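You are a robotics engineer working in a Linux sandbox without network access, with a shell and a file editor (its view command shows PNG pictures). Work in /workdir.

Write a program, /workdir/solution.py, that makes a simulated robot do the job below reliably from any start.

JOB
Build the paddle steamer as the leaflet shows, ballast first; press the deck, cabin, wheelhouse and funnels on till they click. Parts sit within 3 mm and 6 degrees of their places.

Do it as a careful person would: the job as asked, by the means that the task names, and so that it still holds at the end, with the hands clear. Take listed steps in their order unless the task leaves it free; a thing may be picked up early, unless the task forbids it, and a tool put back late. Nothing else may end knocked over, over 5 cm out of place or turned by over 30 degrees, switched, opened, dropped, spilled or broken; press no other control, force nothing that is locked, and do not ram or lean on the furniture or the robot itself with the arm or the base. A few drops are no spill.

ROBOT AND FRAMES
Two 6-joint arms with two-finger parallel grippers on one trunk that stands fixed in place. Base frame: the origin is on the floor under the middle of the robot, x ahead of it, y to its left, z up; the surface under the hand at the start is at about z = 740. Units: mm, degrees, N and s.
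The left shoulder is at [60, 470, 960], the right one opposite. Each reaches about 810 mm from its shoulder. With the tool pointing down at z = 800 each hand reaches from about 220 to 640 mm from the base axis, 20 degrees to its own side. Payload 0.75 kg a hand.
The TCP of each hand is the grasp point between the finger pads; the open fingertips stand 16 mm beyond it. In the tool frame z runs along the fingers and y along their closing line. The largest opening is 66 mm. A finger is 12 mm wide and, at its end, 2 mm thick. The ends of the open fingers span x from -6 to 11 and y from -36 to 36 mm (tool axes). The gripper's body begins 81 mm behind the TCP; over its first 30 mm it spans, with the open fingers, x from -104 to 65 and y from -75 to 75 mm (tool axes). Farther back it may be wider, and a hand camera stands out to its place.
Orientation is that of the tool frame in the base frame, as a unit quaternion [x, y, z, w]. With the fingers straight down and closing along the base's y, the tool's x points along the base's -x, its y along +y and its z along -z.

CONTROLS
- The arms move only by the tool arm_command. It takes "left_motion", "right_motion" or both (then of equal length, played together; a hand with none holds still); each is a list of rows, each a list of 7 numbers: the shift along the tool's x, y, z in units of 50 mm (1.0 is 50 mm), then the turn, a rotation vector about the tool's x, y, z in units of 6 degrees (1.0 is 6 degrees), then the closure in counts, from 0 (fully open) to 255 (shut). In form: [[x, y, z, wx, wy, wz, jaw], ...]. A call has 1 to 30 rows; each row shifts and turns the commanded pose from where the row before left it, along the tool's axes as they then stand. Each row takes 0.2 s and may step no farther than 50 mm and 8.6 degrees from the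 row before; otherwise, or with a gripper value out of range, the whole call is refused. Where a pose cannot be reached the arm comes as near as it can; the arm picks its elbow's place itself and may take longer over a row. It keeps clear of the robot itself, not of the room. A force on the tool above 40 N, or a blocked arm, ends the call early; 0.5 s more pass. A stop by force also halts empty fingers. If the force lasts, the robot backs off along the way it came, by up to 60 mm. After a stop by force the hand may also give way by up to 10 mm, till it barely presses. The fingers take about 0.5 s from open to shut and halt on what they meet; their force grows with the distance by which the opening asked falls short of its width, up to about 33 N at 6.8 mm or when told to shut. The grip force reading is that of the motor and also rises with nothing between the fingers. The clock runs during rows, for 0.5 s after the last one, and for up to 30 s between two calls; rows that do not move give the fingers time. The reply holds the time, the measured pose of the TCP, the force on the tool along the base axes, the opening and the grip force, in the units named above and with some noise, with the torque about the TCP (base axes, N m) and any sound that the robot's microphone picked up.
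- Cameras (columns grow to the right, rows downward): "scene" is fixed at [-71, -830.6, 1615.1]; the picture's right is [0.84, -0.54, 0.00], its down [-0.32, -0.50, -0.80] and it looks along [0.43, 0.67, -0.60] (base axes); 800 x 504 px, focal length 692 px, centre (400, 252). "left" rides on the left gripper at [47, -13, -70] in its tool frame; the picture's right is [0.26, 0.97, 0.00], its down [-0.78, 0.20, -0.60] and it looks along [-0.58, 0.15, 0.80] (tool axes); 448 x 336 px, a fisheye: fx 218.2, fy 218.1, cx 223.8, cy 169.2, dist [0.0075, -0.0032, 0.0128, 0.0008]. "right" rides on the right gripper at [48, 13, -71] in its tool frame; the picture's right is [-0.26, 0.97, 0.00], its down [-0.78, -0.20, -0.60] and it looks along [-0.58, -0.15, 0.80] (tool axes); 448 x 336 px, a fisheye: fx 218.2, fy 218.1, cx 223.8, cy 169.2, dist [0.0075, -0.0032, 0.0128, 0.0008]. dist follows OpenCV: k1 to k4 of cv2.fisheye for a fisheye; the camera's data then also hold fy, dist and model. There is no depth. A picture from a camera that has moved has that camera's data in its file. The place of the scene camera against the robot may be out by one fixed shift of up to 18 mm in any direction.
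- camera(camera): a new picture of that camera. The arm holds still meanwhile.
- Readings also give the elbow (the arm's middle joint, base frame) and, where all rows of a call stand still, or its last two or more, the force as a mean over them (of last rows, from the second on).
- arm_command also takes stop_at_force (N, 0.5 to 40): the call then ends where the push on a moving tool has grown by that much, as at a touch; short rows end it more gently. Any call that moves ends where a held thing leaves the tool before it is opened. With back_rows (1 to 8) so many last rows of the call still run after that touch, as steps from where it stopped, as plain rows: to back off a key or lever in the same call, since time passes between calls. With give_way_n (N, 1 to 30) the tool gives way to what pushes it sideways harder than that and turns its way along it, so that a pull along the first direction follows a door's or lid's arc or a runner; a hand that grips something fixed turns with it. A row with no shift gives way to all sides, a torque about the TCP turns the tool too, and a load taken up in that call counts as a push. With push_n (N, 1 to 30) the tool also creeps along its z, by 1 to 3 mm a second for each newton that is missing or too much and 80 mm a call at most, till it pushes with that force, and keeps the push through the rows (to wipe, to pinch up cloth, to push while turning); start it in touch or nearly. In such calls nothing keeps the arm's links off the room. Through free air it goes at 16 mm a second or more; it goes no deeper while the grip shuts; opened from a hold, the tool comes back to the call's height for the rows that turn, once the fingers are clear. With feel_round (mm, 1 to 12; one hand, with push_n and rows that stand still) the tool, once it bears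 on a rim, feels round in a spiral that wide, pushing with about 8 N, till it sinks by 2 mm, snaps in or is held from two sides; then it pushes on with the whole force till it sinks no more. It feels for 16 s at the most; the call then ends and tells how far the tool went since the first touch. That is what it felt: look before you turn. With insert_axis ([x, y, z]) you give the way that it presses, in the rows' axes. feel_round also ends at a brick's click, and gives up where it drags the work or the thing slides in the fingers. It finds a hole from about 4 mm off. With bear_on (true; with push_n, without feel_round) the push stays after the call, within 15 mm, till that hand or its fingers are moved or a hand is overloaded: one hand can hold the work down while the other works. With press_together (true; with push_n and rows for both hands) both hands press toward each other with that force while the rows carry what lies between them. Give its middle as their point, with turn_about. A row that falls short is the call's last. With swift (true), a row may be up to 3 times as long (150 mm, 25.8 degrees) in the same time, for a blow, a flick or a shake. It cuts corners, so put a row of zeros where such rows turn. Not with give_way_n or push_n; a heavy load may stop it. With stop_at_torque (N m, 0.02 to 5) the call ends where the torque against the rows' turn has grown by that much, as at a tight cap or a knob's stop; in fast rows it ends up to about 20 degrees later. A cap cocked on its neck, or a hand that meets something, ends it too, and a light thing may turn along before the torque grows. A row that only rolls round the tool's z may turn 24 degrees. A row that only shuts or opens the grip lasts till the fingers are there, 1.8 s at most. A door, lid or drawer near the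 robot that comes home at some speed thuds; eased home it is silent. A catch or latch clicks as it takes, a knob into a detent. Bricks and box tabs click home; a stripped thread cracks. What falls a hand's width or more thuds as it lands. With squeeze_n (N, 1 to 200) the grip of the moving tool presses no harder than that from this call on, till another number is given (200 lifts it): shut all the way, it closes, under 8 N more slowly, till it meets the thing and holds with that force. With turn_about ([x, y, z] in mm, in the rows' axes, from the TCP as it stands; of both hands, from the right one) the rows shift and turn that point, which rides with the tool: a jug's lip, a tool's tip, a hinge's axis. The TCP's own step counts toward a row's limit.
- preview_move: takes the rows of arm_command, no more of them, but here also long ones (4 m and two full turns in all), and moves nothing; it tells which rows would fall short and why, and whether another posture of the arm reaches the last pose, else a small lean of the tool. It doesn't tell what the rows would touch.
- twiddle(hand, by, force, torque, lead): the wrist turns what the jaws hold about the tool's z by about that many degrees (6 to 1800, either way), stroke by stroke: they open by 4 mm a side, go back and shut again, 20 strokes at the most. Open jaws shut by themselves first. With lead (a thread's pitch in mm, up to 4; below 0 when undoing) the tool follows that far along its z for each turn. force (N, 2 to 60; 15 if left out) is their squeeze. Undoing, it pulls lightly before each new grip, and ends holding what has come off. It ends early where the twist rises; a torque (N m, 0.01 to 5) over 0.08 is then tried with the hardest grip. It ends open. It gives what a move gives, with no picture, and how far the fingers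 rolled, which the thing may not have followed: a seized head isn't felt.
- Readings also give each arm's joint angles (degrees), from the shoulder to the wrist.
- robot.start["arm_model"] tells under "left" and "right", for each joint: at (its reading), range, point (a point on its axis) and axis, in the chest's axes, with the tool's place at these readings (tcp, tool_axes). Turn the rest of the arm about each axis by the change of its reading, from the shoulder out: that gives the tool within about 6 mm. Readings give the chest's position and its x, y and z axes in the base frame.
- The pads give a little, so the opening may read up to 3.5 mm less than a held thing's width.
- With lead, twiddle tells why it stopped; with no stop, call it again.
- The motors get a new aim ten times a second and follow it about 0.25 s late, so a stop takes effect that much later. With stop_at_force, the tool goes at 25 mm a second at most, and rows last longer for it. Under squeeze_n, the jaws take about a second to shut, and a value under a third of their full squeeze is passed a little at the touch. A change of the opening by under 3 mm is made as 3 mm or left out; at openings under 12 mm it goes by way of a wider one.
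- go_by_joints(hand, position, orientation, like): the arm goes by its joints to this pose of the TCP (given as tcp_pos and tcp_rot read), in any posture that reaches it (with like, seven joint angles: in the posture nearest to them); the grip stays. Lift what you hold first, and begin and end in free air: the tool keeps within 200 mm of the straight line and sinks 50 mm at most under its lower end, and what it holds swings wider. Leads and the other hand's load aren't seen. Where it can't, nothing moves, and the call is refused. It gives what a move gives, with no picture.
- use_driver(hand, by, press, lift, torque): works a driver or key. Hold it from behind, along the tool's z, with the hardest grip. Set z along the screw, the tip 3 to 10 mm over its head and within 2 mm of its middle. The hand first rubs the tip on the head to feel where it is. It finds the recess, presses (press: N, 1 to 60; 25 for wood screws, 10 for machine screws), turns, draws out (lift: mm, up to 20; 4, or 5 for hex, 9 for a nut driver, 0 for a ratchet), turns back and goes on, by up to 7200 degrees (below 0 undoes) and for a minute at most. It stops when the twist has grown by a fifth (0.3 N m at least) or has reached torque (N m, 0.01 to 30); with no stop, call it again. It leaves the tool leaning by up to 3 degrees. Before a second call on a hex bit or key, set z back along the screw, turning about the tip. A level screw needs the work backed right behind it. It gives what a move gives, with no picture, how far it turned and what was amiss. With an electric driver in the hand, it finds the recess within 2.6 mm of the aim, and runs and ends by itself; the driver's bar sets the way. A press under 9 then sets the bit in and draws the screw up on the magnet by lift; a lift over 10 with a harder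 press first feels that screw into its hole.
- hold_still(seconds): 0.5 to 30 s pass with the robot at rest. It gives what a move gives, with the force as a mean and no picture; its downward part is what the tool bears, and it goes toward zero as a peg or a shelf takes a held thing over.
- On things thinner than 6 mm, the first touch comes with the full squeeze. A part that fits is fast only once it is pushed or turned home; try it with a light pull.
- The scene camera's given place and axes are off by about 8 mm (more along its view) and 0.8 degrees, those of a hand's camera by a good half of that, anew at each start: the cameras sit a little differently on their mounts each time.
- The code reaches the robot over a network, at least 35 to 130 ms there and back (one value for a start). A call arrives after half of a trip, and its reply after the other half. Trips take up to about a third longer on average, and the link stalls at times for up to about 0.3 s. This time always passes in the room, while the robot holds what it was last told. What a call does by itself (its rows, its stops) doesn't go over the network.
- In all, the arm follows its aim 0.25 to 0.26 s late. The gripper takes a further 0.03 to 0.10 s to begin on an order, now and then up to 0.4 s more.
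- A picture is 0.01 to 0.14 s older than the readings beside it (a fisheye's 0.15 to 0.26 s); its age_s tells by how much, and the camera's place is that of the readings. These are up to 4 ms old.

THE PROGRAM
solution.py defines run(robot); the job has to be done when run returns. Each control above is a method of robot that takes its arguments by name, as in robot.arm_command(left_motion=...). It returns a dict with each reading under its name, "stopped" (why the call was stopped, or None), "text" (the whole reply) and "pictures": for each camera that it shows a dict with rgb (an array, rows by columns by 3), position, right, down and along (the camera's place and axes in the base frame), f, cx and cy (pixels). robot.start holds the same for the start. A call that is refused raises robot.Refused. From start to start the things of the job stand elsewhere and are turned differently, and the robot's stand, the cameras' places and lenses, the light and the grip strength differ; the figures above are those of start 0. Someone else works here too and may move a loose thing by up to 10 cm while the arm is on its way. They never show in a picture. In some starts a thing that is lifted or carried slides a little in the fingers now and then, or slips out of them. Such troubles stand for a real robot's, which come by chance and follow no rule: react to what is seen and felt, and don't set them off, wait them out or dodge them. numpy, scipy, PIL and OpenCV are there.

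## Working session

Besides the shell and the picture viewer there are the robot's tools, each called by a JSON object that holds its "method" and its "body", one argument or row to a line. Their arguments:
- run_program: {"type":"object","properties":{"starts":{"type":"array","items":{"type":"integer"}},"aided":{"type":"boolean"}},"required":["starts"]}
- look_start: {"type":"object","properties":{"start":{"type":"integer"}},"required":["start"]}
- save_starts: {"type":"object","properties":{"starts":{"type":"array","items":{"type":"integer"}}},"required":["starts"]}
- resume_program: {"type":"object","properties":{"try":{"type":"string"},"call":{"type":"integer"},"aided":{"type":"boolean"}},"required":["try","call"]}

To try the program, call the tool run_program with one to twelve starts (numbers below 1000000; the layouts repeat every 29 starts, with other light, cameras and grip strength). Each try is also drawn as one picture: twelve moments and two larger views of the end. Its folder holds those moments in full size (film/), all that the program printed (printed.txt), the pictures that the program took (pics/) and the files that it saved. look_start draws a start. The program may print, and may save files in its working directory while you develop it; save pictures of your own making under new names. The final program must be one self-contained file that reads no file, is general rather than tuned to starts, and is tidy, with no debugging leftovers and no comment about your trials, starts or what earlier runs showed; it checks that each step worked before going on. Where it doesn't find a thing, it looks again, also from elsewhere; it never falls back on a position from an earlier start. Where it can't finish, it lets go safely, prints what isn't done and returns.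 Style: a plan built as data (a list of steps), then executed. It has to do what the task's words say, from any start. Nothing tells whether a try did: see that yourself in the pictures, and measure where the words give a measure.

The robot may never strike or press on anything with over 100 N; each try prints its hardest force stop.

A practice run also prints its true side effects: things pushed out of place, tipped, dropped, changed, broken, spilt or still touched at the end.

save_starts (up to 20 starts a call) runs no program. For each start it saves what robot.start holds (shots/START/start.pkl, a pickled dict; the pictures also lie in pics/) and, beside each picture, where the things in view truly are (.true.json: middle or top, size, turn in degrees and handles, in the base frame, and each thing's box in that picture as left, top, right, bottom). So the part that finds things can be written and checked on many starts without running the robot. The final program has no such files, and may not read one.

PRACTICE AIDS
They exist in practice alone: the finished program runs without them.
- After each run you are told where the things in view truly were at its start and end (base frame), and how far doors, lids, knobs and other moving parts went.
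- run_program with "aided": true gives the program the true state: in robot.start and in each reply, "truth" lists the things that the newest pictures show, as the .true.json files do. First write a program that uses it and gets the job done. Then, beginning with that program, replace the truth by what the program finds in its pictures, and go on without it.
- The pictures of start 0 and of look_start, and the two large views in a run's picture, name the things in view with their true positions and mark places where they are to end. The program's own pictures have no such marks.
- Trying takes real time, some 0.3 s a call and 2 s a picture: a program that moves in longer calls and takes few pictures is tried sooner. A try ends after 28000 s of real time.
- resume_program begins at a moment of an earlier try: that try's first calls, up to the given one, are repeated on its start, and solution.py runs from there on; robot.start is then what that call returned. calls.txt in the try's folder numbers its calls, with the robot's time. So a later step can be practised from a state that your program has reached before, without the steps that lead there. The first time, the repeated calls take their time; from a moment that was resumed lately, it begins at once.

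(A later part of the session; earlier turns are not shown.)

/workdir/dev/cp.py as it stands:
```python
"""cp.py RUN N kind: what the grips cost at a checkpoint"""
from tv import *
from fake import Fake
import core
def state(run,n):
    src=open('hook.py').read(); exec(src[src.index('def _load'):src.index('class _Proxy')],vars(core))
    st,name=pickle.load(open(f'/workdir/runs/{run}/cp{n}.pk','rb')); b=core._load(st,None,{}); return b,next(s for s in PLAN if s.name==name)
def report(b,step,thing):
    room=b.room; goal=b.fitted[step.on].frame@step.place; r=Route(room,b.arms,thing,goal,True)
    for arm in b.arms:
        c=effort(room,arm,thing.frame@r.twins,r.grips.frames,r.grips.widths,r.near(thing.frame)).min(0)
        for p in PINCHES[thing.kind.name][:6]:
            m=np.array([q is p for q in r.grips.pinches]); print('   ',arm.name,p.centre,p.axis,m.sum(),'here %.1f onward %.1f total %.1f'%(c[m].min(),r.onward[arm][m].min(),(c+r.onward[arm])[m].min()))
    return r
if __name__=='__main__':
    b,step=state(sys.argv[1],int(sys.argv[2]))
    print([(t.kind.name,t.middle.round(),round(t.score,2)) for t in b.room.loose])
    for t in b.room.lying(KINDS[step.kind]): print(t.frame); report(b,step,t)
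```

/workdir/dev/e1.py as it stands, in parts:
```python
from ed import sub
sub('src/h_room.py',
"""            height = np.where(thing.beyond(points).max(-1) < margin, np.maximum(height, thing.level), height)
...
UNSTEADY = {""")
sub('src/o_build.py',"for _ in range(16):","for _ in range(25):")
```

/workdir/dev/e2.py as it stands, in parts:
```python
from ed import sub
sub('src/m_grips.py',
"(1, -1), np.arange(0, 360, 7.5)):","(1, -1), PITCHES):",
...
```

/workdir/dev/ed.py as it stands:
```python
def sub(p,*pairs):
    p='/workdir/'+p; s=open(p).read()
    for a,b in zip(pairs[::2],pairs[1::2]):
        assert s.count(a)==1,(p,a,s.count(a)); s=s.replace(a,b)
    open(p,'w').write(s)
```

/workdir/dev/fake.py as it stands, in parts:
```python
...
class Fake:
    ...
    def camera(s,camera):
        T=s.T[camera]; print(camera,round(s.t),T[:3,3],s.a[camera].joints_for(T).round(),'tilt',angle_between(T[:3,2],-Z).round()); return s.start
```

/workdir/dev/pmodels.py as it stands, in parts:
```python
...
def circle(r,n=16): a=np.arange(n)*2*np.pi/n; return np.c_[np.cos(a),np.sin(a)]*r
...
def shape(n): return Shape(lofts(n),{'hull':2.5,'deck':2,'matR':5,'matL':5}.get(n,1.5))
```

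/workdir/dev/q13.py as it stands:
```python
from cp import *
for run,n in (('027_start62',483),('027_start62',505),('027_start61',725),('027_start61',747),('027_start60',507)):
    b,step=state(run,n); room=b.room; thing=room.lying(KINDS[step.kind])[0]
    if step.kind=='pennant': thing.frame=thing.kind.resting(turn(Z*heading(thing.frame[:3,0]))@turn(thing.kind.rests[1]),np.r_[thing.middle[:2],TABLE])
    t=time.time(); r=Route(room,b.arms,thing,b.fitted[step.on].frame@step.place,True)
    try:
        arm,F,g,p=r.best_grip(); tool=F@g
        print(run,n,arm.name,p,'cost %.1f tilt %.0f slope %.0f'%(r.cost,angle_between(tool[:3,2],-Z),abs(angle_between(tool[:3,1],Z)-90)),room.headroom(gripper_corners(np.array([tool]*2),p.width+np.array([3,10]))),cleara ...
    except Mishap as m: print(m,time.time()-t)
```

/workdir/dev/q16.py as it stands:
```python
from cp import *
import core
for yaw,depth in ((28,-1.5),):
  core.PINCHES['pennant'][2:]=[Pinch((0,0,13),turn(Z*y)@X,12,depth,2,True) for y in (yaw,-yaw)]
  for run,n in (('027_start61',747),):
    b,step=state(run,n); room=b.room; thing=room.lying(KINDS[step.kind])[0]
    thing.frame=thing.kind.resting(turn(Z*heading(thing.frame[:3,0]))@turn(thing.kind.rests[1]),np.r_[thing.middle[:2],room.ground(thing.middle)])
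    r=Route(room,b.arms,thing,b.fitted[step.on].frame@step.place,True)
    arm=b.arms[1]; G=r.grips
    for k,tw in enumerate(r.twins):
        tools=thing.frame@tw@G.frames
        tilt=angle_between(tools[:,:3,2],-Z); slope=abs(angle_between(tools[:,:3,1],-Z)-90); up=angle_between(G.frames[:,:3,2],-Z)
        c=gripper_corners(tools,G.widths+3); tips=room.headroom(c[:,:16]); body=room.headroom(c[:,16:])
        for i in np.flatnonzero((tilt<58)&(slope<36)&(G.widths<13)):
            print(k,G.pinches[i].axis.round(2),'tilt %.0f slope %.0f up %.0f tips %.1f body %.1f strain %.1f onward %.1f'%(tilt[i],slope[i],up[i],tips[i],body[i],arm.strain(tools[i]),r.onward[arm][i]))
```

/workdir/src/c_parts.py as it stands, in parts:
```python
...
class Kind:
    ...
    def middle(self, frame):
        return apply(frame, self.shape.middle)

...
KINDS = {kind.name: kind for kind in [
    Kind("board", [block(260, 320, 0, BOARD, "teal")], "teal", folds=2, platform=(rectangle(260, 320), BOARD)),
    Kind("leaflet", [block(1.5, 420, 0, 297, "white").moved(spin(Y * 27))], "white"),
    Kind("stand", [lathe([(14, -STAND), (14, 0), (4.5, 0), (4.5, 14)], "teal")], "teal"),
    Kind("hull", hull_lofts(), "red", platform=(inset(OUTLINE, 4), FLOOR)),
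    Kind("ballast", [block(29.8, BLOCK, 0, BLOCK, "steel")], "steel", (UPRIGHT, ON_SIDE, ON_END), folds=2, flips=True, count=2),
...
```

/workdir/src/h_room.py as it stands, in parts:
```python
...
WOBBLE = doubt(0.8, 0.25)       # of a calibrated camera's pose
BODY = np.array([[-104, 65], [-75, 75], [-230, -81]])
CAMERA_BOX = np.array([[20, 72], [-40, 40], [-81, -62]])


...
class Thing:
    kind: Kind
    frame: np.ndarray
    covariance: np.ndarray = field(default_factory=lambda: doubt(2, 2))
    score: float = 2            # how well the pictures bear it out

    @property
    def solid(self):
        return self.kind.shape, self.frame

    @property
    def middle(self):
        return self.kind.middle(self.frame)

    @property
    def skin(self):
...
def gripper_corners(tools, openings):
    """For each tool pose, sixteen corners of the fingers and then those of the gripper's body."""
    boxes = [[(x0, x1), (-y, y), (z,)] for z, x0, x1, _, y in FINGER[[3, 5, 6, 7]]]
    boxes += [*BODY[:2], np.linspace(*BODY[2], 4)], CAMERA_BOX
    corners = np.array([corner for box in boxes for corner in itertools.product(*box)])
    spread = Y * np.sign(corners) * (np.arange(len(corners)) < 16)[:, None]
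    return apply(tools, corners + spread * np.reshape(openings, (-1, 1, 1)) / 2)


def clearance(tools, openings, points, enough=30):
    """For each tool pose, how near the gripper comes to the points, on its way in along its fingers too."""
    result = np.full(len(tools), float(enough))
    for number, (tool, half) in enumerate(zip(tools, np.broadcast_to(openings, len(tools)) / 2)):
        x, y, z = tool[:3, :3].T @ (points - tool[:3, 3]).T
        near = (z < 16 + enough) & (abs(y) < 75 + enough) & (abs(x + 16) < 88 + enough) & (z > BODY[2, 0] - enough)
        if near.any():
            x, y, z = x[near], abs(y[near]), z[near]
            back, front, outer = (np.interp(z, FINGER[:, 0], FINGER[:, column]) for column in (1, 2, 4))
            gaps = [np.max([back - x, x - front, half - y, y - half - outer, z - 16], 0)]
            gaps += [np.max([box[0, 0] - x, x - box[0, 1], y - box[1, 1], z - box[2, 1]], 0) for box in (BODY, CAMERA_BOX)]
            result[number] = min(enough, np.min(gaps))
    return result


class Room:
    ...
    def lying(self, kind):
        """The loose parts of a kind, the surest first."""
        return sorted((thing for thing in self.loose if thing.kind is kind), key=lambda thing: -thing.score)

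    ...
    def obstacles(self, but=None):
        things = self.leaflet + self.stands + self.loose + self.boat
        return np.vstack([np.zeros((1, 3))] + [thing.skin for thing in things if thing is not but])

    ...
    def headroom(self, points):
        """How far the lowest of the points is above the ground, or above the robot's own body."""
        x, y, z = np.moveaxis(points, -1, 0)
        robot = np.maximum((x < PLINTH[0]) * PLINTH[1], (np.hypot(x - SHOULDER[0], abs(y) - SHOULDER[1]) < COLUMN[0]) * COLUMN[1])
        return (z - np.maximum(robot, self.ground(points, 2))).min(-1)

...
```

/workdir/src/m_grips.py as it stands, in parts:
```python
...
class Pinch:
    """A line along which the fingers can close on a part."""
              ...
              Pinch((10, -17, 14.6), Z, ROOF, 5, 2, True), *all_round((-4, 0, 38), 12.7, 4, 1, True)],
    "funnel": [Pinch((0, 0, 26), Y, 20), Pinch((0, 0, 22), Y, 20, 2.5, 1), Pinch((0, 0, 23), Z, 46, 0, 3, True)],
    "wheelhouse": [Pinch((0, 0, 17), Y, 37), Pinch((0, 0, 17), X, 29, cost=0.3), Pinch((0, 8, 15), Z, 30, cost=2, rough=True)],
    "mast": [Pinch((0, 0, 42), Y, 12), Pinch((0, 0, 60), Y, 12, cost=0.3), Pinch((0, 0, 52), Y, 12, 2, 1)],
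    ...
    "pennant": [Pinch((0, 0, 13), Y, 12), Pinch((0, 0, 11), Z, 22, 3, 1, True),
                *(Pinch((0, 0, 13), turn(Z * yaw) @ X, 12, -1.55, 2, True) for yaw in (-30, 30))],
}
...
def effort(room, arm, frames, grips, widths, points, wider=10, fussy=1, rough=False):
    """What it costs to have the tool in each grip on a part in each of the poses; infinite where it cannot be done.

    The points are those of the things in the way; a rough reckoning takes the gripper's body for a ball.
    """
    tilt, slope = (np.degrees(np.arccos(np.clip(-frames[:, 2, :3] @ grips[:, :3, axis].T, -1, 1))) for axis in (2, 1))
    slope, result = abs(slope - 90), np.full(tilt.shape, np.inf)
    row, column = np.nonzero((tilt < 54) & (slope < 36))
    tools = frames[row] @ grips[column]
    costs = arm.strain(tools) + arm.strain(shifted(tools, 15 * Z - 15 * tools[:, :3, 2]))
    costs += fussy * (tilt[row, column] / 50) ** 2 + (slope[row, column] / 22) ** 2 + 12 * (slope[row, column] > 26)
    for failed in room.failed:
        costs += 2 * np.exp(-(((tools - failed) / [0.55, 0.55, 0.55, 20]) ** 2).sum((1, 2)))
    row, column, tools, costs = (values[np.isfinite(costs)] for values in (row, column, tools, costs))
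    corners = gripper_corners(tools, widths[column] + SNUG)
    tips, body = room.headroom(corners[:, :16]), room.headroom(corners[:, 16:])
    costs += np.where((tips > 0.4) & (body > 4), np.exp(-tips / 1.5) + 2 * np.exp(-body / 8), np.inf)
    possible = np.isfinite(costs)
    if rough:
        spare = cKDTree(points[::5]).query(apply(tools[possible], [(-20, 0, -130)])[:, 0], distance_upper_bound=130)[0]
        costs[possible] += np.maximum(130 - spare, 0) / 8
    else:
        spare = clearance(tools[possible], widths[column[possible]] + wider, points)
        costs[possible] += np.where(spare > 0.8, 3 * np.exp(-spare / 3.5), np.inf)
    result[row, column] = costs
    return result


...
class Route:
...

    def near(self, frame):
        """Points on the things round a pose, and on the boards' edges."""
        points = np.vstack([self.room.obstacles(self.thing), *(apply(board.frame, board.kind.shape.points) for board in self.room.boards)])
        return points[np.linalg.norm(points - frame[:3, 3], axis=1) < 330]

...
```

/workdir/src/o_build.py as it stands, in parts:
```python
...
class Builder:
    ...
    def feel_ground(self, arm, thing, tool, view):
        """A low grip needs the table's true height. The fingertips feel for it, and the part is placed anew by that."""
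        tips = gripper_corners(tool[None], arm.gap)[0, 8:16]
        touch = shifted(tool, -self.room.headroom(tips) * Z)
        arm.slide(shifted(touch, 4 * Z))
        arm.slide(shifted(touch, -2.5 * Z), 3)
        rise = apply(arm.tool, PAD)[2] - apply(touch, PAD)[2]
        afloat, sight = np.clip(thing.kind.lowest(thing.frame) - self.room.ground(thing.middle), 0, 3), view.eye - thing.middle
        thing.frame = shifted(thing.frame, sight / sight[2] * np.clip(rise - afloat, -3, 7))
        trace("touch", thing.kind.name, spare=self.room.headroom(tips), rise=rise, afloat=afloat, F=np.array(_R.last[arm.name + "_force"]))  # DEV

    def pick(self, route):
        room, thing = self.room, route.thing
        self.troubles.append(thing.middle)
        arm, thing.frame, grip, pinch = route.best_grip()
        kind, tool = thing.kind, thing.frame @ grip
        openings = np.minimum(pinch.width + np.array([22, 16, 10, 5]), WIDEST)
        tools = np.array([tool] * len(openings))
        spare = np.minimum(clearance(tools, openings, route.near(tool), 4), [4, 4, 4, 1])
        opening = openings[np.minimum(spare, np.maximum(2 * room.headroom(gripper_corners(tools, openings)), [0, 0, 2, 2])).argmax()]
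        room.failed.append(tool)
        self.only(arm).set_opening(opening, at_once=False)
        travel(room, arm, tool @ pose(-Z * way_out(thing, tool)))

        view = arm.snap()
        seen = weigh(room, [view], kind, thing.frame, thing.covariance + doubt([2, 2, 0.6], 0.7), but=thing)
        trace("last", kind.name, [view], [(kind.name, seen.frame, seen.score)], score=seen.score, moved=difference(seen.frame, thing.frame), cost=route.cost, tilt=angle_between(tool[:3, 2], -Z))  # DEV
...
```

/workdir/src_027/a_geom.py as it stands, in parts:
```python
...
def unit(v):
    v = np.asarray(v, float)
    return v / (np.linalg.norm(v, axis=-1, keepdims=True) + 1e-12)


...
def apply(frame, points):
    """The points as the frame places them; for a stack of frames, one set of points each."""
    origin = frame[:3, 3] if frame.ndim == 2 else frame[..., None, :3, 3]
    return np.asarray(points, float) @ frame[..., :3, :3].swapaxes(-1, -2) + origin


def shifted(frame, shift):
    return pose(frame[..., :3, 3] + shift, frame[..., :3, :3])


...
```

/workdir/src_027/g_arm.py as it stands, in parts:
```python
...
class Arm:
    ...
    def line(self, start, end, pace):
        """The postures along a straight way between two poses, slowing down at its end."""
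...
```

View /workdir/v/m.png

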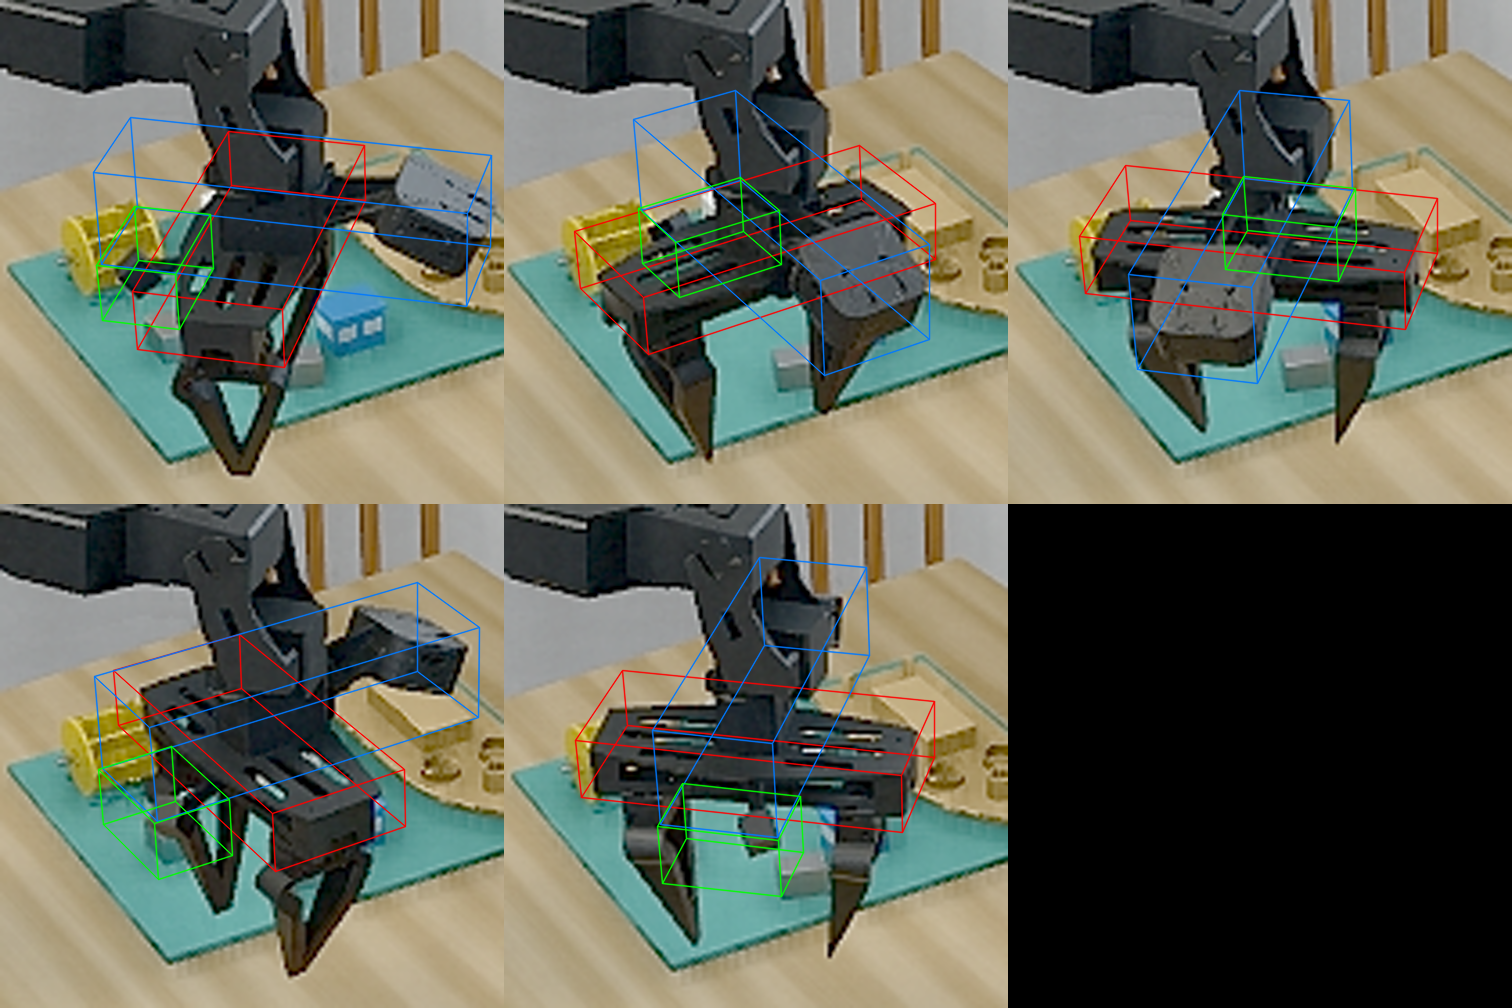

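```bash
cd /workdir/dev && export OMP_NUM_THREADS=1 OPENBLAS_NUM_THREADS=1 && grep -n "BODY\|CAMERA_BOX" ../src/*.py; python - <<'E'
from ed import sub
sub('src/h_room.py','''BODY = np.array([[-104, 65], [-75, 75], [-230, -81]])
CAMERA_BOX = np.array([[20, 72], [-40, 40], [-81, -62]])
''','''# The gripper's body in the tool's axes: boxes round the fingers' rail, the boom across it, and the camera.
BODY = np.array([[[-35, 35], [-76, 76], [-230, -81]], [[-106, 66], [-28, 28], [-230, -90]], [[30, 67], [-28, 28], [-90, -63]]])
''','''    boxes += [*BODY[:2], np.linspace(*BODY[2], 4)], CAMERA_BOX
''','''    boxes += [[x, y, np.linspace(*z, 3)] for x, y, z in BODY]
''','''(abs(y) < 75 + enough) & (abs(x + 16) < 88 + enough) & (z > BODY[2, 0] - enough)''','''(abs(y) < 76 + enough) & (abs(x + 20) < 87 + enough) & (z > BODY.min() - enough)''',
'''for box in (BODY, CAMERA_BOX)]''','''for box in BODY]''')
sub('src/m_grips.py','''12, -1.55, 2, True) for yaw in (-30, 30))''','''12, -1.5, 2, True) for yaw in (-28, 28))''')
E
python q16.py | awk '$NF!="inf"' | head -30; python q13.py; python q15.py
```

```text
../src/h_room.py:8:BODY = np.array([[-104, 65], [-75, 75], [-230, -81]])
../src/h_room.py:9:CAMERA_BOX = np.array([[20, 72], [-40, 40], [-81, -62]])
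../src/h_room.py:55:    boxes += [*BODY[:2], np.linspace(*BODY[2], 4)], CAMERA_BOX
../src/h_room.py:66:        near = (z < 16 + enough) & (abs(y) < 75 + enough) & (abs(x + 16) < 88 + enough) & (z > BODY[2, 0] - enough)
../src/h_room.py:71:            gaps += [np.max([box[0, 0] - x, x - box[0, 1], y - box[1, 1], z - box[2, 1]], 0) for box in (BODY, CAMERA_BOX)]
0 [ 0.88 -0.47  0.  ] tilt 55 slope 18 up 142 tips 0.2 body -4.2 strain 0.0 onward 5.6
0 [ 0.88 -0.47  0.  ] tilt 48 slope 18 up 135 tips 0.7 body 8.5 strain 0.0 onward 6.5
0 [ 0.88 -0.47  0.  ] tilt 41 slope 18 up 127 tips 1.3 body 21.0 strain 0.0 onward 15.0
0 [ 0.88 -0.47  0.  ] tilt 35 slope 18 up 120 tips 2.0 body 33.2 strain 0.0 onward 14.6
0 [ 0.88 -0.47  0.  ] tilt 29 slope 18 up 112 tips 2.6 body 44.6 strain 0.0 onward 14.3
0 [ 0.88 -0.47  0.  ] tilt 24 slope 18 up 105 tips 3.2 body 55.3 strain 0.0 onward 14.2
0 [ 0.88 -0.47  0.  ] tilt 20 slope 18 up 97 tips 3.9 body 65.0 strain 0.0 onward 14.0
0 [ 0.88 -0.47  0.  ] tilt 51 slope 18 up 138 tips 0.5 body 2.6 strain 0.0 onward 5.9
0 [ 0.88 -0.47  0.  ] tilt 45 slope 18 up 131 tips 1.0 body 14.4 strain 0.0 onward 15.5
0 [ 0.88 -0.47  0.  ] tilt 18 slope 18 up 90 tips 4.5 body 67.3 strain 0.0 onward 14.0
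0 [ 0.88 -0.47  0.  ] tilt 20 slope 18 up 83 tips 3.9 body 61.8 strain 0.0 onward 14.0
0 [ 0.88 -0.47  0.  ] tilt 24 slope 18 up 75 tips 3.3 body 54.7 strain 0.0 onward 14.2
0 [ 0.88 -0.47  0.  ] tilt 29 slope 18 up 68 tips 2.6 body 43.6 strain 0.0 onward 14.3
0 [ 0.88 -0.47  0.  ] tilt 35 slope 18 up 60 tips 2.0 body 25.6 strain 0.0 onward 14.6
0 [ 0.88 -0.47  0.  ] tilt 41 slope 18 up 53 tips 1.4 body 6.9 strain 0.0 onward 6.5
0 [ 0.88 -0.47  0.  ] tilt 48 slope 18 up 45 tips -0.3 body -12.1 strain 0.0 onward 5.9
0 [ 0.88 -0.47  0.  ] tilt 55 slope 18 up 38 tips -4.1 body -23.2 strain 0.0 onward 5.5
0 [ 0.88 -0.47  0.  ] tilt 45 slope 18 up 49 tips 1.1 body -3.3 strain 0.0 onward 6.1
0 [ 0.88 -0.47  0.  ] tilt 51 slope 18 up 42 tips -2.0 body -13.1 strain 0.0 onward 5.7
0 [ 0.88 -0.47  0.  ] tilt 55 slope 18 up 38 tips -0.4 body -12.3 strain 0.0 onward 5.6
0 [ 0.88 -0.47  0.  ] tilt 48 slope 18 up 45 tips 0.7 body 0.5 strain 0.0 onward 6.2
0 [ 0.88 -0.47  0.  ] tilt 41 slope 18 up 53 tips 1.3 body 13.0 strain 0.0 onward 15.1
0 [ 0.88 -0.47  0.  ] tilt 35 slope 18 up 60 tips 1.9 body 25.1 strain 0.0 onward 14.6
0 [ 0.88 -0.47  0.  ] tilt 29 slope 18 up 68 tips 2.6 body 36.6 strain 0.0 onward 14.3
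0 [ 0.88 -0.47  0.  ] tilt 24 slope 18 up 75 tips 3.2 body 47.3 strain 0.0 onward 14.2
0 [ 0.88 -0.47  0.  ] tilt 20 slope 18 up 83 tips 3.9 body 56.9 strain 0.0 onward 14.0
0 [ 0.88 -0.47  0.  ] tilt 51 slope 18 up 42 tips 0.5 body -5.5 strain 0.0 onward 5.8
0 [ 0.88 -0.47  0.  ] tilt 45 slope 18 up 49 tips 1.0 body 6.3 strain 0.0 onward 15.5
0 [ 0.88 -0.47  0.  ] tilt 18 slope 18 up 90 tips 4.5 body 65.5 strain 0.0 onward 14.0
0 [ 0.88 -0.47  0.  ] tilt 20 slope 18 up 97 tips 3.9 body 68.1 strain 0.0 onward 14.0
027_start62 483 right Pinch(centre=(0, 0, 22), axis=array([0., 1., 0.]), width=20, depth=2.5, cost=1, rough=False) cost 827.1 tilt 34 slope 34 [ 4.78 -4.01] [ 1.16  1.16 -1.09 -1.14] 3.571150302886963
027_start62 505 right Pinch(centre=(0, 0, 23), axis=array([0., 0., 1.]), width=46, depth=0, cost=3, rough=True) cost 814.7 tilt 45 slope 14 [2.57 1.72] [4. 4. 4. 4.] 3.706131935119629
027_start61 725 right Pinch(centre=(0, 0, 13), axis=array([0.88, 0.47, 0.  ]), width=12, depth=-1.5, cost=2, rough=True) cost 15.3 tilt 20 slope 18 [3.9  2.79] [4. 4. 4. 4.] 1.0194966793060303
027_start61 747 right Pinch(centre=(0, 0, 13), axis=array([0.88, 0.47, 0.  ]), width=12, depth=-1.5, cost=2, rough=True) cost 8.8 tilt 41 slope 18 [1.39 0.29] [4. 4. 4. 4.] 0.8912062644958496
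027_start60 507 right Pinch(centre=(0, 0, 26), axis=array([0., 1., 0.]), width=20, depth=5, cost=0, rough=False) cost 6.7 tilt 37 slope 0 [3.59 3.58] [-0.04  0.91  1.55  4.  ] 3.3804874420166016
483 0 0 20 tilt slope strain tips body spare rim leaflet [34.4 33.9  1.6  2.4 36.7 -2.2 -2.2  7. ]
483 0 1.5 20 tilt slope strain tips body spare rim leaflet [34.4 33.9  1.6  3.6 38.5 -1.5 -1.5  6.9]
483 0 3 20 tilt slope strain tips body spare rim leaflet [34.4 33.9  1.5  4.9 39.7 -0.7 -0.7  6.9]
483 10 0 20 tilt slope strain tips body spare rim leaflet [47.7 46.5  1.  -0.6  6.9 -0.5 -0.5  9.1]
483 -10 0 20 tilt slope strain tips body spare rim leaflet [41.  29.3  1.6  1.7 20.6 -2.1 -2.1  4.3]
483 10 2 20 tilt slope strain tips body spare rim leaflet [50.2 50.   1.8  0.3  5.6  0.2  0.2 11.4]
483 -10 2 20 tilt slope strain tips body spare rim leaflet [36.1 31.2  1.2  3.6 34.  -1.6 -1.6  4.5]
483 10 4 20 tilt slope strain tips body spare rim leaflet [51.3 50.7  1.2  0.3  3.2 -1.5  0.3 11.4]
483 -10 4 20 tilt slope strain tips body spare rim leaflet [34.4 32.4  1.5  5.5 39.2 -0.8 -0.8  5.5]
483 20 3 20 tilt slope strain tips body spare rim leaflet [47.7 47.7  0.9  2.7 12.8  1.3  1.3 12.7]
483 -20 3 20 tilt slope strain tips body spare rim leaflet [34.4 29.8  1.6  4.7 38.5 -1.  -1.   4.5]
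505 0 0 20 tilt slope strain tips body spare rim leaflet [37.7 35.   1.6 -0.4 26.8 -2.3 -2.3  1.5]
505 0 0 46 tilt slope strain tips body spare rim leaflet [ 46.5   0.1   1.6  -1.4  10.4 -10.5   0.2  10.1]
505 0 1.5 20 tilt slope strain tips body spare rim leaflet [37.7 35.   1.4  0.8 27.9 -2.  -2.   2.2]
505 0 1.5 46 tilt slope strain tips body spare rim leaflet [ 43.5   0.1   1.6  -0.1   4.9 -18.3   0.2  11.8]
505 0 3 20 tilt slope strain tips body spare rim leaflet [37.7 35.   1.2  2.  27.7 -1.4 -1.4  2.9]
505 0 3 46 tilt slope strain tips body spare rim leaflet [ 42.5   0.1   1.6   1.1   8.6 -18.3   1.7  11.9]
505 10 0 20 tilt slope strain tips body spare rim leaflet [37.7 37.   1.5 -0.3 27.9 -3.6 -3.6  1.4]
505 10 0 46 tilt slope strain tips body spare rim leaflet [47.5  7.5  1.5  1.9  5.8 -6.5  1.7  8.3]
505 -10 0 20 tilt slope strain tips body spare rim leaflet [37.7 31.9  1.6 -0.3 27.2 -1.6 -1.6  0.4]
505 10 2 20 tilt slope strain tips body spare rim leaflet [37.7 37.   1.4  1.3 29.5 -2.7 -2.7  1.8]
505 10 2 46 tilt slope strain tips body spare rim leaflet [43.5  7.   1.5  3.5  3.  -4.3  2.8  9.1]
505 -10 2 20 tilt slope strain tips body spare rim leaflet [37.7 31.9  1.4  1.3 28.7 -1.1 -1.1  0.8]
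505 10 4 20 tilt slope strain tips body spare rim leaflet [37.7 37.   1.2  2.9 31.1 -1.8 -1.8  2.2]
505 10 4 46 tilt slope strain tips body spare rim leaflet [42.5  6.9  1.5  5.   7.2 -3.8  4.1 10.8]
505 -10 4 20 tilt slope strain tips body spare rim leaflet [37.7 31.9  1.3  2.8 30.3 -0.8 -0.8  1.2]
505 -10 4 46 tilt slope strain tips body spare rim leaflet [ 42.5   6.6   1.6  -1.2   7.3 -28.    2.7  14.3]
505 20 3 20 tilt slope strain tips body spare rim leaflet [48.4 47.3  1.3 -0.9  5.8 -1.6 -1.6  3.7]
505 20 3 46 tilt slope strain tips body spare rim leaflet [42.5 13.5  1.6  3.2  6.7  3.   6.4  9.8]
505 -20 3 20 tilt slope strain tips body spare rim leaflet [37.7 27.9  1.4  2.4 27.   0.1  0.1  0.3]
```

```bash
cd /workdir/dev && export OMP_NUM_THREADS=1 OPENBLAS_NUM_THREADS=1 && cat > q18.py <<'E'
from cp import *
import cv2
ims=[]
for n in (483,505):
  b,step=state('027_start62',n); room=b.room; thing=room.lying(KINDS[step.kind])[0]; arm=b.arms[1]
  print(thing.frame.round(2), np.linalg.norm((thing.middle-arm.shoulder)[:2]))
  im=np.full((700,700,3),255,np.uint8); c=thing.middle[:2]; z=3
  def P(p): return (int(350-(p[1]-c[1])*z),int(350-(p[0]-c[0])*z))
  for t in room.boards:
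      for p in apply(t.frame,t.kind.shape.points): cv2.circle(im,P(p),1,(150,150,0),-1)
  for t in room.leaflet+room.loose:
      for p in t.skin:
          if p[2]<900: cv2.circle(im,P(p),1,(0,0,255) if t is thing else (0,int(np.clip((p[2]-740)*1.5,0,255)),0),-1)
  cv2.line(im,P(c),P(c+unit(arm.shoulder[:2]-c)*100),(255,0,0))
  ims.append(im)
cv2.imwrite('/workdir/v/m.png',np.hstack(ims))
E
python q18.py; grep -n -E "funnel" ../runs/027_start62/trace.txt | sed -n 1,60p | cut -c1-220
```

```text
[[   0.67    0.29    0.69  705.63]
 [   0.73   -0.05   -0.68 -208.96]
 [  -0.17    0.96   -0.24  757.53]
 [   0.      0.      0.      1.  ]] 705.4789550136678
[[   0.69    0.      0.72  709.96]
 [   0.72   -0.     -0.69 -203.47]
 [   0.      1.     -0.    750.21]
 [   0.      0.      0.      1.  ]] 712.060102602051
5:88 204s find funnel score[1.49 1.37]
170:408 808s == aft funnel cpu[73.88]
171:416 828s find funnel score[1.59 1.37]
172:419 835s last funnel score[1.52] moved[0.7 0.0 -0.5 0.1 -0.3 -0.2] cost[8.37] tilt[7.53]
173:423 841s grip funnel gap[18.50] width[20] miss[1.1 -0.1 -0.2 0.1 0.3 -0.1] shut[-0.4 0.1 -0.1 0.0 -0.1 -0.0]
174:426 849s held funnel best[0] q[1.5 1.5 1.5 1.5 1.3 1.3] change[-0.3 -0.2 0.4 -0.1 -0.6 0.2] grip[] plumb[0.1 -0.0 1.0]
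175:426 849s put funnel tilt[6.69] at[408.5 -440.1 750.0]
177:432 858s == aft funnel cpu[77.56]
178:437 867s find funnel score[1.49 1.37]
179:440 877s last funnel score[1.45] moved[-1.3 -1.5 -0.9 -0.3 -0.2 -0.0] cost[5.12] tilt[37.56]
180:443 881s touch funnel spare[2.09] rise[0.31] F[-2.6 -0.5 1.6]
181:446 885s grip funnel gap[18.50] width[20] miss[0.6 0.8 -0.7 -0.1 0.3 -0.1] shut[0.6 -0.3 -0.1 0.1 0.2 0.0]
182:450 896s held funnel best[0] q[1.4 1.4 1.4 1.3 1.1 1.1] change[0.2 -0.1 0.6 0.1 -0.8 -0.1] grip[] plumb[-0.6 0.0 0.8]
183:450 896s put funnel tilt[51.28] at[420.0 -460.0 740.0]
185:456 905s == aft funnel cpu[80.95]
186:461 916s find funnel score[1.37 1.26]
187:464 922s last funnel score[1.24] moved[-0.2 -0.6 -0.3 -0.3 -0.2 2.2] cost[0.31] tilt[0.18]
188:468 928s grip funnel gap[18.50] width[20] miss[0.0 -0.4 -0.7 -0.0 -0.2 0.1] shut[-0.2 0.1 0.0 -0.1 -0.1 -0.2]
189:471 935s held funnel best[0] q[1.5 1.5 1.5 1.5 1.3 1.3] change[-0.5 -0.0 0.5 -0.0 -1.0 0.0] grip[] plumb[0.0 0.0 1.0]
191:471 935s aim aft funnel off[-0.4 -1.4 36.0 -0.8 -0.4 0.6]
192:476 941s held funnel best[0] q[1.5 1.5 1.5 1.5 1.2 1.2] change[-0.5 -0.0 0.5 -0.0 -0.9 0.0] grip[] plumb[0.0 0.0 1.0]
194:476 941s aim aft funnel off[0.0 -0.3 19.6 -0.1 -0.3 0.1]
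201:483 951s == fore funnel cpu[85.15]
202:489 966s find funnel score[1.40]
203:492 974s last funnel score[1.37] moved[0.2 0.4 1.0 0.1 0.3 0.2] cost[26.57] tilt[34.33]
204:495 979s touch funnel spare[1.74] rise[6.62] F[-0.4 -0.1 0.7]
205:497 982s grip funnel gap[0.00] width[20] miss[-0.3 -1.0 -1.0 0.3 0.1 -0.2] shut[4.7 -0.7 -2.9 -0.1 0.0 0.6]
206:499 985s MISHAP the fingers missed the funnel 
207:499 985s == fore funnel cpu[88.93]
208:505 997s find funnel score[1.35]
209:505 997s MISHAP the funnel cannot be gripped where it lies 
210:505 997s == fore funnel cpu[93.87]
211:512 1014s find funnel score[1.38]
212:512 1014s MISHAP the funnel cannot be gripped where it lies 
213:512 1014s == fore funnel cpu[97.47]
214:519 1029s find funnel score[1.35]
215:519 1029s MISHAP the funnel cannot be gripped where it lies 
216:519 1029s == fore funnel cpu[100.88]
217:526 1045s find funnel score[1.34]
218:526 1045s MISHAP the funnel cannot be gripped where it lies 
219:526 1045s == fore funnel cpu[104.24]
220:533 1059s find funnel score[1.35]
221:533 1059s MISHAP the funnel cannot be gripped where it lies 
222:533 1059s == fore funnel cpu[107.46]
223:540 1075s find funnel score[1.35]
224:540 1075s MISHAP the funnel cannot be gripped where it lies 
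225:540 1075s == fore funnel cpu[110.63]
226:547 1089s find funnel score[1.34]
227:547 1089s MISHAP the funnel cannot be gripped where it lies 
228:547 1089s == fore funnel cpu[113.80]
229:554 1104s find funnel score[1.36]
230:554 1104s MISHAP the funnel cannot be gripped where it lies 
231:554 1104s == fore funnel cpu[116.95]
232:561 1118s find funnel score[1.32]
233:561 1118s MISHAP the funnel cannot be gripped where it lies 
234:561 1118s == fore funnel cpu[120.30]
235:568 1134s find funnel score[1.38]
236:568 1134s MISHAP the funnel cannot be gripped where it lies 
237:568 1134s == fore funnel cpu[123.23]
238:575 1148s find funnel score[1.34]
```

View /workdir/v/m.png

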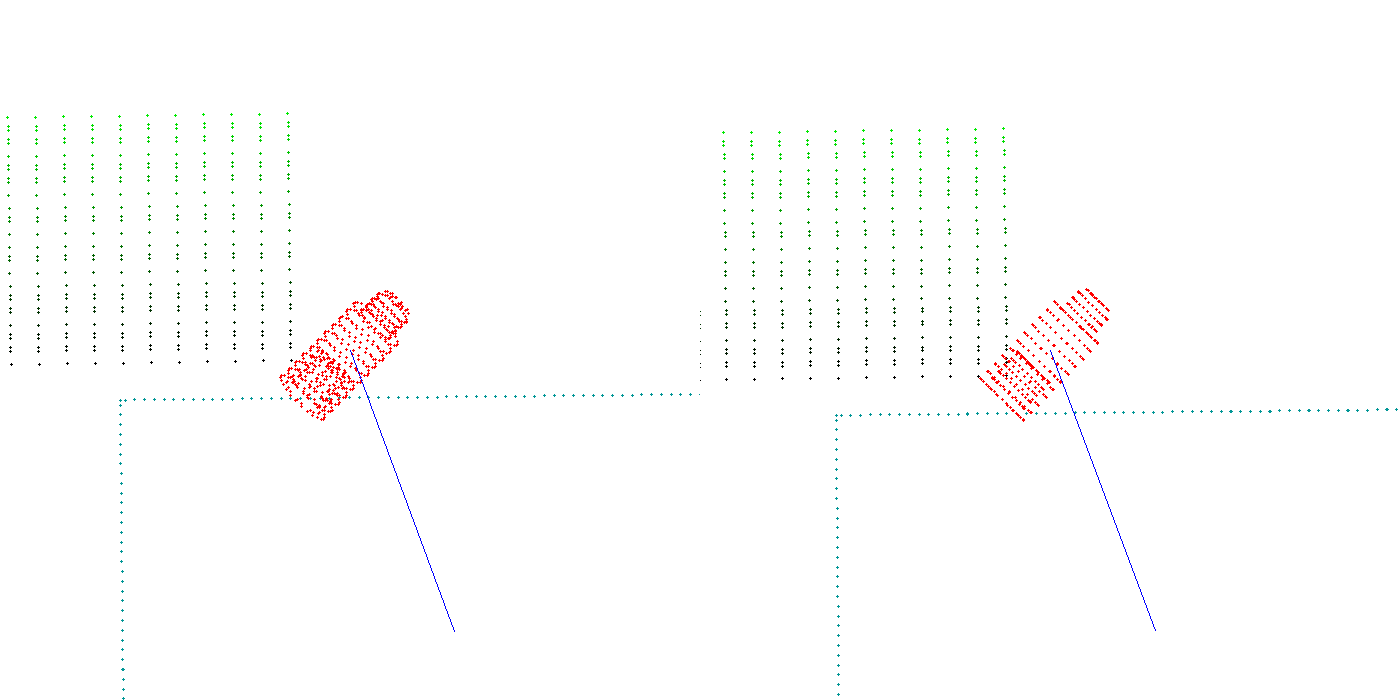

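```bash
cd /workdir/dev && export OMP_NUM_THREADS=1 OPENBLAS_NUM_THREADS=1 && python - <<'E'
from ed import sub
sub('src/m_grips.py','''    "funnel": [Pinch((0, 0, 26), Y, 20), Pinch((0, 0, 22), Y, 20, 2.5, 1), Pinch((0, 0, 23), Z, 46, 0, 3, True)],
''','''    "funnel": [Pinch((0, 0, 26), Y, 20), Pinch((0, 0, 22), Y, 20, 2.5, 1), Pinch((0, 0, 32), Y, 20, 2.5, 2, True),
               Pinch((0, 0, 44), Y, 13.4, 2.5, 3, True), Pinch((0, 0, 23), Z, 46, 0, 3, True)],
''')
E
python q13.py; python q15.py | grep -v " 46 tilt"
```

```text
027_start62 483 right Pinch(centre=(0, 0, 22), axis=array([0., 1., 0.]), width=20, depth=2.5, cost=1, rough=False) cost 827.1 tilt 34 slope 34 [ 4.78 -4.01] [ 1.16  1.16 -1.09 -1.14] 6.178147315979004
027_start62 505 right Pinch(centre=(0, 0, 23), axis=array([0., 0., 1.]), width=46, depth=0, cost=3, rough=True) cost 814.7 tilt 45 slope 14 [2.57 1.72] [4. 4. 4. 4.] 6.383990526199341
027_start61 725 right Pinch(centre=(0, 0, 13), axis=array([0.88, 0.47, 0.  ]), width=12, depth=-1.5, cost=2, rough=True) cost 15.3 tilt 20 slope 18 [3.9  2.79] [4. 4. 4. 4.] 1.0419604778289795
027_start61 747 right Pinch(centre=(0, 0, 13), axis=array([0.88, 0.47, 0.  ]), width=12, depth=-1.5, cost=2, rough=True) cost 8.8 tilt 41 slope 18 [1.39 0.29] [4. 4. 4. 4.] 0.8897106647491455
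027_start60 507 right Pinch(centre=(0, 0, 26), axis=array([0., 1., 0.]), width=20, depth=5, cost=0, rough=False) cost 6.7 tilt 37 slope 0 [3.59 3.58] [-0.04  0.91  1.55  4.  ] 5.278176546096802
483 0 0 20 tilt slope strain tips body spare rim leaflet [34.4 33.9  1.6  2.4 36.7 -2.2 -2.2  7. ]
483 0 0 20 tilt slope strain tips body spare rim leaflet [36.1 33.9  1.8 -0.5 29.8 -1.9 -1.9 10.1]
483 0 1.5 20 tilt slope strain tips body spare rim leaflet [34.4 33.9  1.6  3.6 38.5 -1.5 -1.5  6.9]
483 0 1.5 20 tilt slope strain tips body spare rim leaflet [36.1 33.9  1.6  0.7 31.  -1.2 -1.2 10.8]
483 0 1.5 13.4 tilt slope strain tips body spare rim leaflet [ 48.4  48.1   1.4  -1.5   3.4 -17.7  -2.   24.5]
483 0 3 20 tilt slope strain tips body spare rim leaflet [34.4 33.9  1.5  4.9 39.7 -0.7 -0.7  6.9]
483 0 3 20 tilt slope strain tips body spare rim leaflet [36.1 33.9  1.5  1.9 32.2 -0.5 -0.5 11.5]
483 0 3 13.4 tilt slope strain tips body spare rim leaflet [ 43.6  43.5   1.5   0.2  15.2 -17.5   1.3  23.6]
483 10 0 20 tilt slope strain tips body spare rim leaflet [47.7 46.5  1.  -0.6  6.9 -0.5 -0.5  9.1]
483 10 0 20 tilt slope strain tips body spare rim leaflet [36.1 35.6  1.7 -0.3 31.1 -3.2 -3.2 11.7]
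483 -10 0 20 tilt slope strain tips body spare rim leaflet [41.  29.3  1.6  1.7 20.6 -2.1 -2.1  4.3]
483 -10 0 20 tilt slope strain tips body spare rim leaflet [36.1 31.2  1.7 -0.4 28.  -2.7 -2.7  5.8]
483 10 2 20 tilt slope strain tips body spare rim leaflet [50.2 50.   1.8  0.3  5.6  0.2  0.2 11.4]
483 10 2 20 tilt slope strain tips body spare rim leaflet [38.8 37.5  1.6  0.6 26.1 -2.3 -2.3 15.5]
483 10 2 13.4 tilt slope strain tips body spare rim leaflet [43.6 41.9  1.5 -0.9 11.4 -8.4  0.2 26.5]
483 -10 2 20 tilt slope strain tips body spare rim leaflet [36.1 31.2  1.2  3.6 34.  -1.6 -1.6  4.5]
483 -10 2 20 tilt slope strain tips body spare rim leaflet [39.1 30.   1.6  0.9 24.3 -1.6 -1.6  6. ]
483 -10 2 13.4 tilt slope strain tips body spare rim leaflet [ 43.6  43.4   1.6  -0.6  14.6 -20.4  -0.5  20.4]
483 10 4 20 tilt slope strain tips body spare rim leaflet [51.3 50.7  1.2  0.3  3.2 -1.5  0.3 11.4]
483 10 4 20 tilt slope strain tips body spare rim leaflet [34.4 34.3  1.9  3.5 39.8 -1.1 -1.1 13.2]
483 10 4 13.4 tilt slope strain tips body spare rim leaflet [43.6 41.9  1.4  0.5 12.9 -8.4  1.1 26.9]
483 -10 4 20 tilt slope strain tips body spare rim leaflet [34.4 32.4  1.5  5.5 39.2 -0.8 -0.8  5.5]
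483 -10 4 20 tilt slope strain tips body spare rim leaflet [39.1 30.   1.4  2.5 25.8 -0.7 -0.7  6.4]
483 -10 4 13.4 tilt slope strain tips body spare rim leaflet [ 43.6  43.4   1.4   0.9  16.  -20.4  -0.1  21.4]
483 20 3 20 tilt slope strain tips body spare rim leaflet [47.7 47.7  0.9  2.7 12.8  1.3  1.3 12.7]
483 20 3 20 tilt slope strain tips body spare rim leaflet [49.1 48.9  1.  -0.9  6.  -1.1 -1.1 14.7]
483 20 3 13.4 tilt slope strain tips body spare rim leaflet [43.6 38.9  1.4 -0.3 10.9 -1.5 -1.5 29.5]
483 -20 3 20 tilt slope strain tips body spare rim leaflet [34.4 29.8  1.6  4.7 38.5 -1.  -1.   4.5]
483 -20 3 20 tilt slope strain tips body spare rim leaflet [36.1 27.4  1.6  2.3 29.7 -0.6 -0.6  8.2]
483 -20 3 13.4 tilt slope strain tips body spare rim leaflet [ 43.6  41.7   1.5  -0.2  13.2 -19.   -0.9  18.1]
505 0 0 20 tilt slope strain tips body spare rim leaflet [37.7 35.   1.6 -0.4 26.8 -2.3 -2.3  1.5]
505 0 0 20 tilt slope strain tips body spare rim leaflet [40.8 35.   1.5 -0.9 20.3 -0.8 -0.8  5. ]
505 0 0 13.4 tilt slope strain tips body spare rim leaflet [42.2 40.   1.8  0.9 17.1  1.1  3.5 14. ]
505 0 1.5 20 tilt slope strain tips body spare rim leaflet [37.7 35.   1.4  0.8 27.9 -2.  -2.   2.2]
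505 0 1.5 20 tilt slope strain tips body spare rim leaflet [37.7 35.   1.7  0.7 26.5 -0.2 -0.2  5.9]
505 0 1.5 13.4 tilt slope strain tips body spare rim leaflet [42.2 40.   1.7  2.  18.2  1.1  3.8 14.2]
505 0 3 20 tilt slope strain tips body spare rim leaflet [37.7 35.   1.2  2.  27.7 -1.4 -1.4  2.9]
505 0 3 20 tilt slope strain tips body spare rim leaflet [37.7 35.   1.6  1.9 27.7  0.5  0.5  6.5]
505 0 3 13.4 tilt slope strain tips body spare rim leaflet [42.2 40.   1.6  3.1 19.3  1.1  4.5 14.5]
505 10 0 20 tilt slope strain tips body spare rim leaflet [37.7 37.   1.5 -0.3 27.9 -3.6 -3.6  1.4]
505 10 0 20 tilt slope strain tips body spare rim leaflet [40.8 38.2  1.5 -1.  20.1 -1.9 -1.9  4.7]
505 10 0 13.4 tilt slope strain tips body spare rim leaflet [42.2 41.9  1.8  1.3 18.8  2.6  2.6 15.1]
505 -10 0 20 tilt slope strain tips body spare rim leaflet [37.7 31.9  1.6 -0.3 27.2 -1.6 -1.6  0.4]
505 -10 0 20 tilt slope strain tips body spare rim leaflet [40.8 30.7  1.6 -0.5 19.9 -0.3 -0.3  2.2]
505 -10 0 13.4 tilt slope strain tips body spare rim leaflet [42.2 36.8  1.8  0.8 17.   3.   3.  11.1]
505 10 2 20 tilt slope strain tips body spare rim leaflet [37.7 37.   1.4  1.3 29.5 -2.7 -2.7  1.8]
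505 10 2 20 tilt slope strain tips body spare rim leaflet [40.6 40.6  1.5  1.1 25.6 -1.1 -1.1  7.9]
505 10 2 13.4 tilt slope strain tips body spare rim leaflet [42.2 41.9  1.6  2.7 20.3  3.5  3.5 15.5]
505 -10 2 20 tilt slope strain tips body spare rim leaflet [37.7 31.9  1.4  1.3 28.7 -1.1 -1.1  0.8]
505 -10 2 20 tilt slope strain tips body spare rim leaflet [40.8 30.7  1.4  1.  21.4  0.6  0.6  2.5]
505 -10 2 13.4 tilt slope strain tips body spare rim leaflet [42.2 36.8  1.7  2.3 18.5  3.4  3.4 12.1]
505 10 4 20 tilt slope strain tips body spare rim leaflet [37.7 37.   1.2  2.9 31.1 -1.8 -1.8  2.2]
505 10 4 20 tilt slope strain tips body spare rim leaflet [37.7 37.   1.6  2.9 31.   0.9  0.9  7.2]
505 10 4 13.4 tilt slope strain tips body spare rim leaflet [42.2 41.9  1.5  4.2 21.8  4.5  4.5 15.8]
505 -10 4 20 tilt slope strain tips body spare rim leaflet [37.7 31.9  1.3  2.8 30.3 -0.8 -0.8  1.2]
505 -10 4 20 tilt slope strain tips body spare rim leaflet [37.7 31.9  1.7  2.8 30.3  1.4  1.4  4.4]
505 -10 4 13.4 tilt slope strain tips body spare rim leaflet [42.2 36.8  1.5  3.8 19.9  4.2  4.3 13. ]
505 20 3 20 tilt slope strain tips body spare rim leaflet [48.4 47.3  1.3 -0.9  5.8 -1.6 -1.6  3.7]
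505 20 3 20 tilt slope strain tips body spare rim leaflet [37.7 37.7  1.7  2.5 32.9 -0.5 -0.5  8.9]
505 20 3 13.4 tilt slope strain tips body spare rim leaflet [42.2 42.2  1.5  3.7 22.   4.   4.  19.2]
505 -20 3 20 tilt slope strain tips body spare rim leaflet [37.7 27.9  1.4  2.4 27.   0.1  0.1  0.3]
505 -20 3 20 tilt slope strain tips body spare rim leaflet [40.8 25.6  1.4  2.4 19.1  1.1  1.1  1.6]
505 -20 3 13.4 tilt slope strain tips body spare rim leaflet [42.2 32.5  1.6  3.1 20.2  4.4  4.4 11.2]
```

```bash
cd /workdir/dev && export OMP_NUM_THREADS=1 OPENBLAS_NUM_THREADS=1 && python - <<'E'
from ed import sub
sub('src/m_grips.py','''Pinch((0, 0, 22), Y, 20, 2.5, 1), Pinch((0, 0, 32), Y, 20, 2.5, 2, True),
               Pinch((0, 0, 44), Y, 13.4, 2.5, 3, True), Pinch((0, 0, 23), Z, 46, 0, 3, True)],
''','''Pinch((0, 0, 22), Y, 20, 2.5, 1), Pinch((0, 0, 44), Y, 13.4, 2.5, 3, True),
               Pinch((0, 0, 23), Z, 46, 0, 3, True)],
''','(slope < 36)','(slope < 44)',
'''    def near(self, frame):
        """Points on the things round a pose, and on the boards' edges."""
        points = np.vstack([self.room.obstacles(self.thing), *(apply(board.frame, board.kind.shape.points) for board in self.room.boards)])
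''','''    def near(self, frame, give=2.5):
        """Points on the things round a pose, and on the boards' edges; those a finger may brush."""
        points = np.vstack([self.room.obstacles(self.thing), self.room.rims(give)])
''')
sub('src/h_room.py','''    @property
    def platforms(self):''','''    def rims(self, within=0):
        """Points along the boards' edges, or so far within them."""
        points = KINDS["board"].shape.points
        return np.vstack([np.zeros((1, 3))] + [apply(board.frame, points - within * np.sign(points)) for board in self.boards])

    @property
    def platforms(self):''')
sub('src/o_build.py','route.near(tool), 4)','route.near(tool, 0), 4)',
'''        touch = shifted(tool, -self.room.headroom(tips) * Z)
''','''        touch = shifted(tool, -self.room.headroom(tips) * Z)
        if clearance(touch[None], arm.gap, self.room.rims())[0] < 2:
            return
''')
E
sed -i 's/r.near(tool),4)/r.near(tool,0),4)/' q13.py; python q13.py; python -c "
from tv import *
p=KINDS['board'].shape.points; print(p.shape,np.unique(p[:,2]))"
```

```text
027_start62 483 right Pinch(centre=(0, 0, 22), axis=array([0., 1., 0.]), width=20, depth=2.5, cost=1, rough=False) cost 227.6 tilt 34 slope 34 [2.38 0.43] [-1.02 -2.65 -2.55 -2.16] 4.658581256866455
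027_start62 505 right Pinch(centre=(0, 0, 44), axis=array([0., 1., 0.]), width=13.4, depth=2.5, cost=3, rough=True) cost 130.8 tilt 42 slope 40 [ 2.03 -0.22] [-1.71  1.01  1.15  1.15] 5.159674167633057
027_start61 725 right Pinch(centre=(0, 0, 13), axis=array([0.88, 0.47, 0.  ]), width=12, depth=-1.5, cost=2, rough=True) cost 15.1 tilt 18 slope 18 [4.51 3.41] [4. 4. 4. 4.] 0.9546232223510742
027_start61 747 right Pinch(centre=(0, 0, 13), axis=array([0.88, 0.47, 0.  ]), width=12, depth=-1.5, cost=2, rough=True) cost 8.7 tilt 41 slope 18 [1.39 0.29] [4. 4. 4. 4.] 1.0489139556884766
027_start60 507 right Pinch(centre=(0, 0, 26), axis=array([0., 1., 0.]), width=20, depth=5, cost=0, rough=False) cost 5.4 tilt 37 slope 0 [3.59 3.58] [-0.04  0.91  1.55  4.  ] 4.663969278335571
(720, 3) [0. 2. 6. 8.]
```

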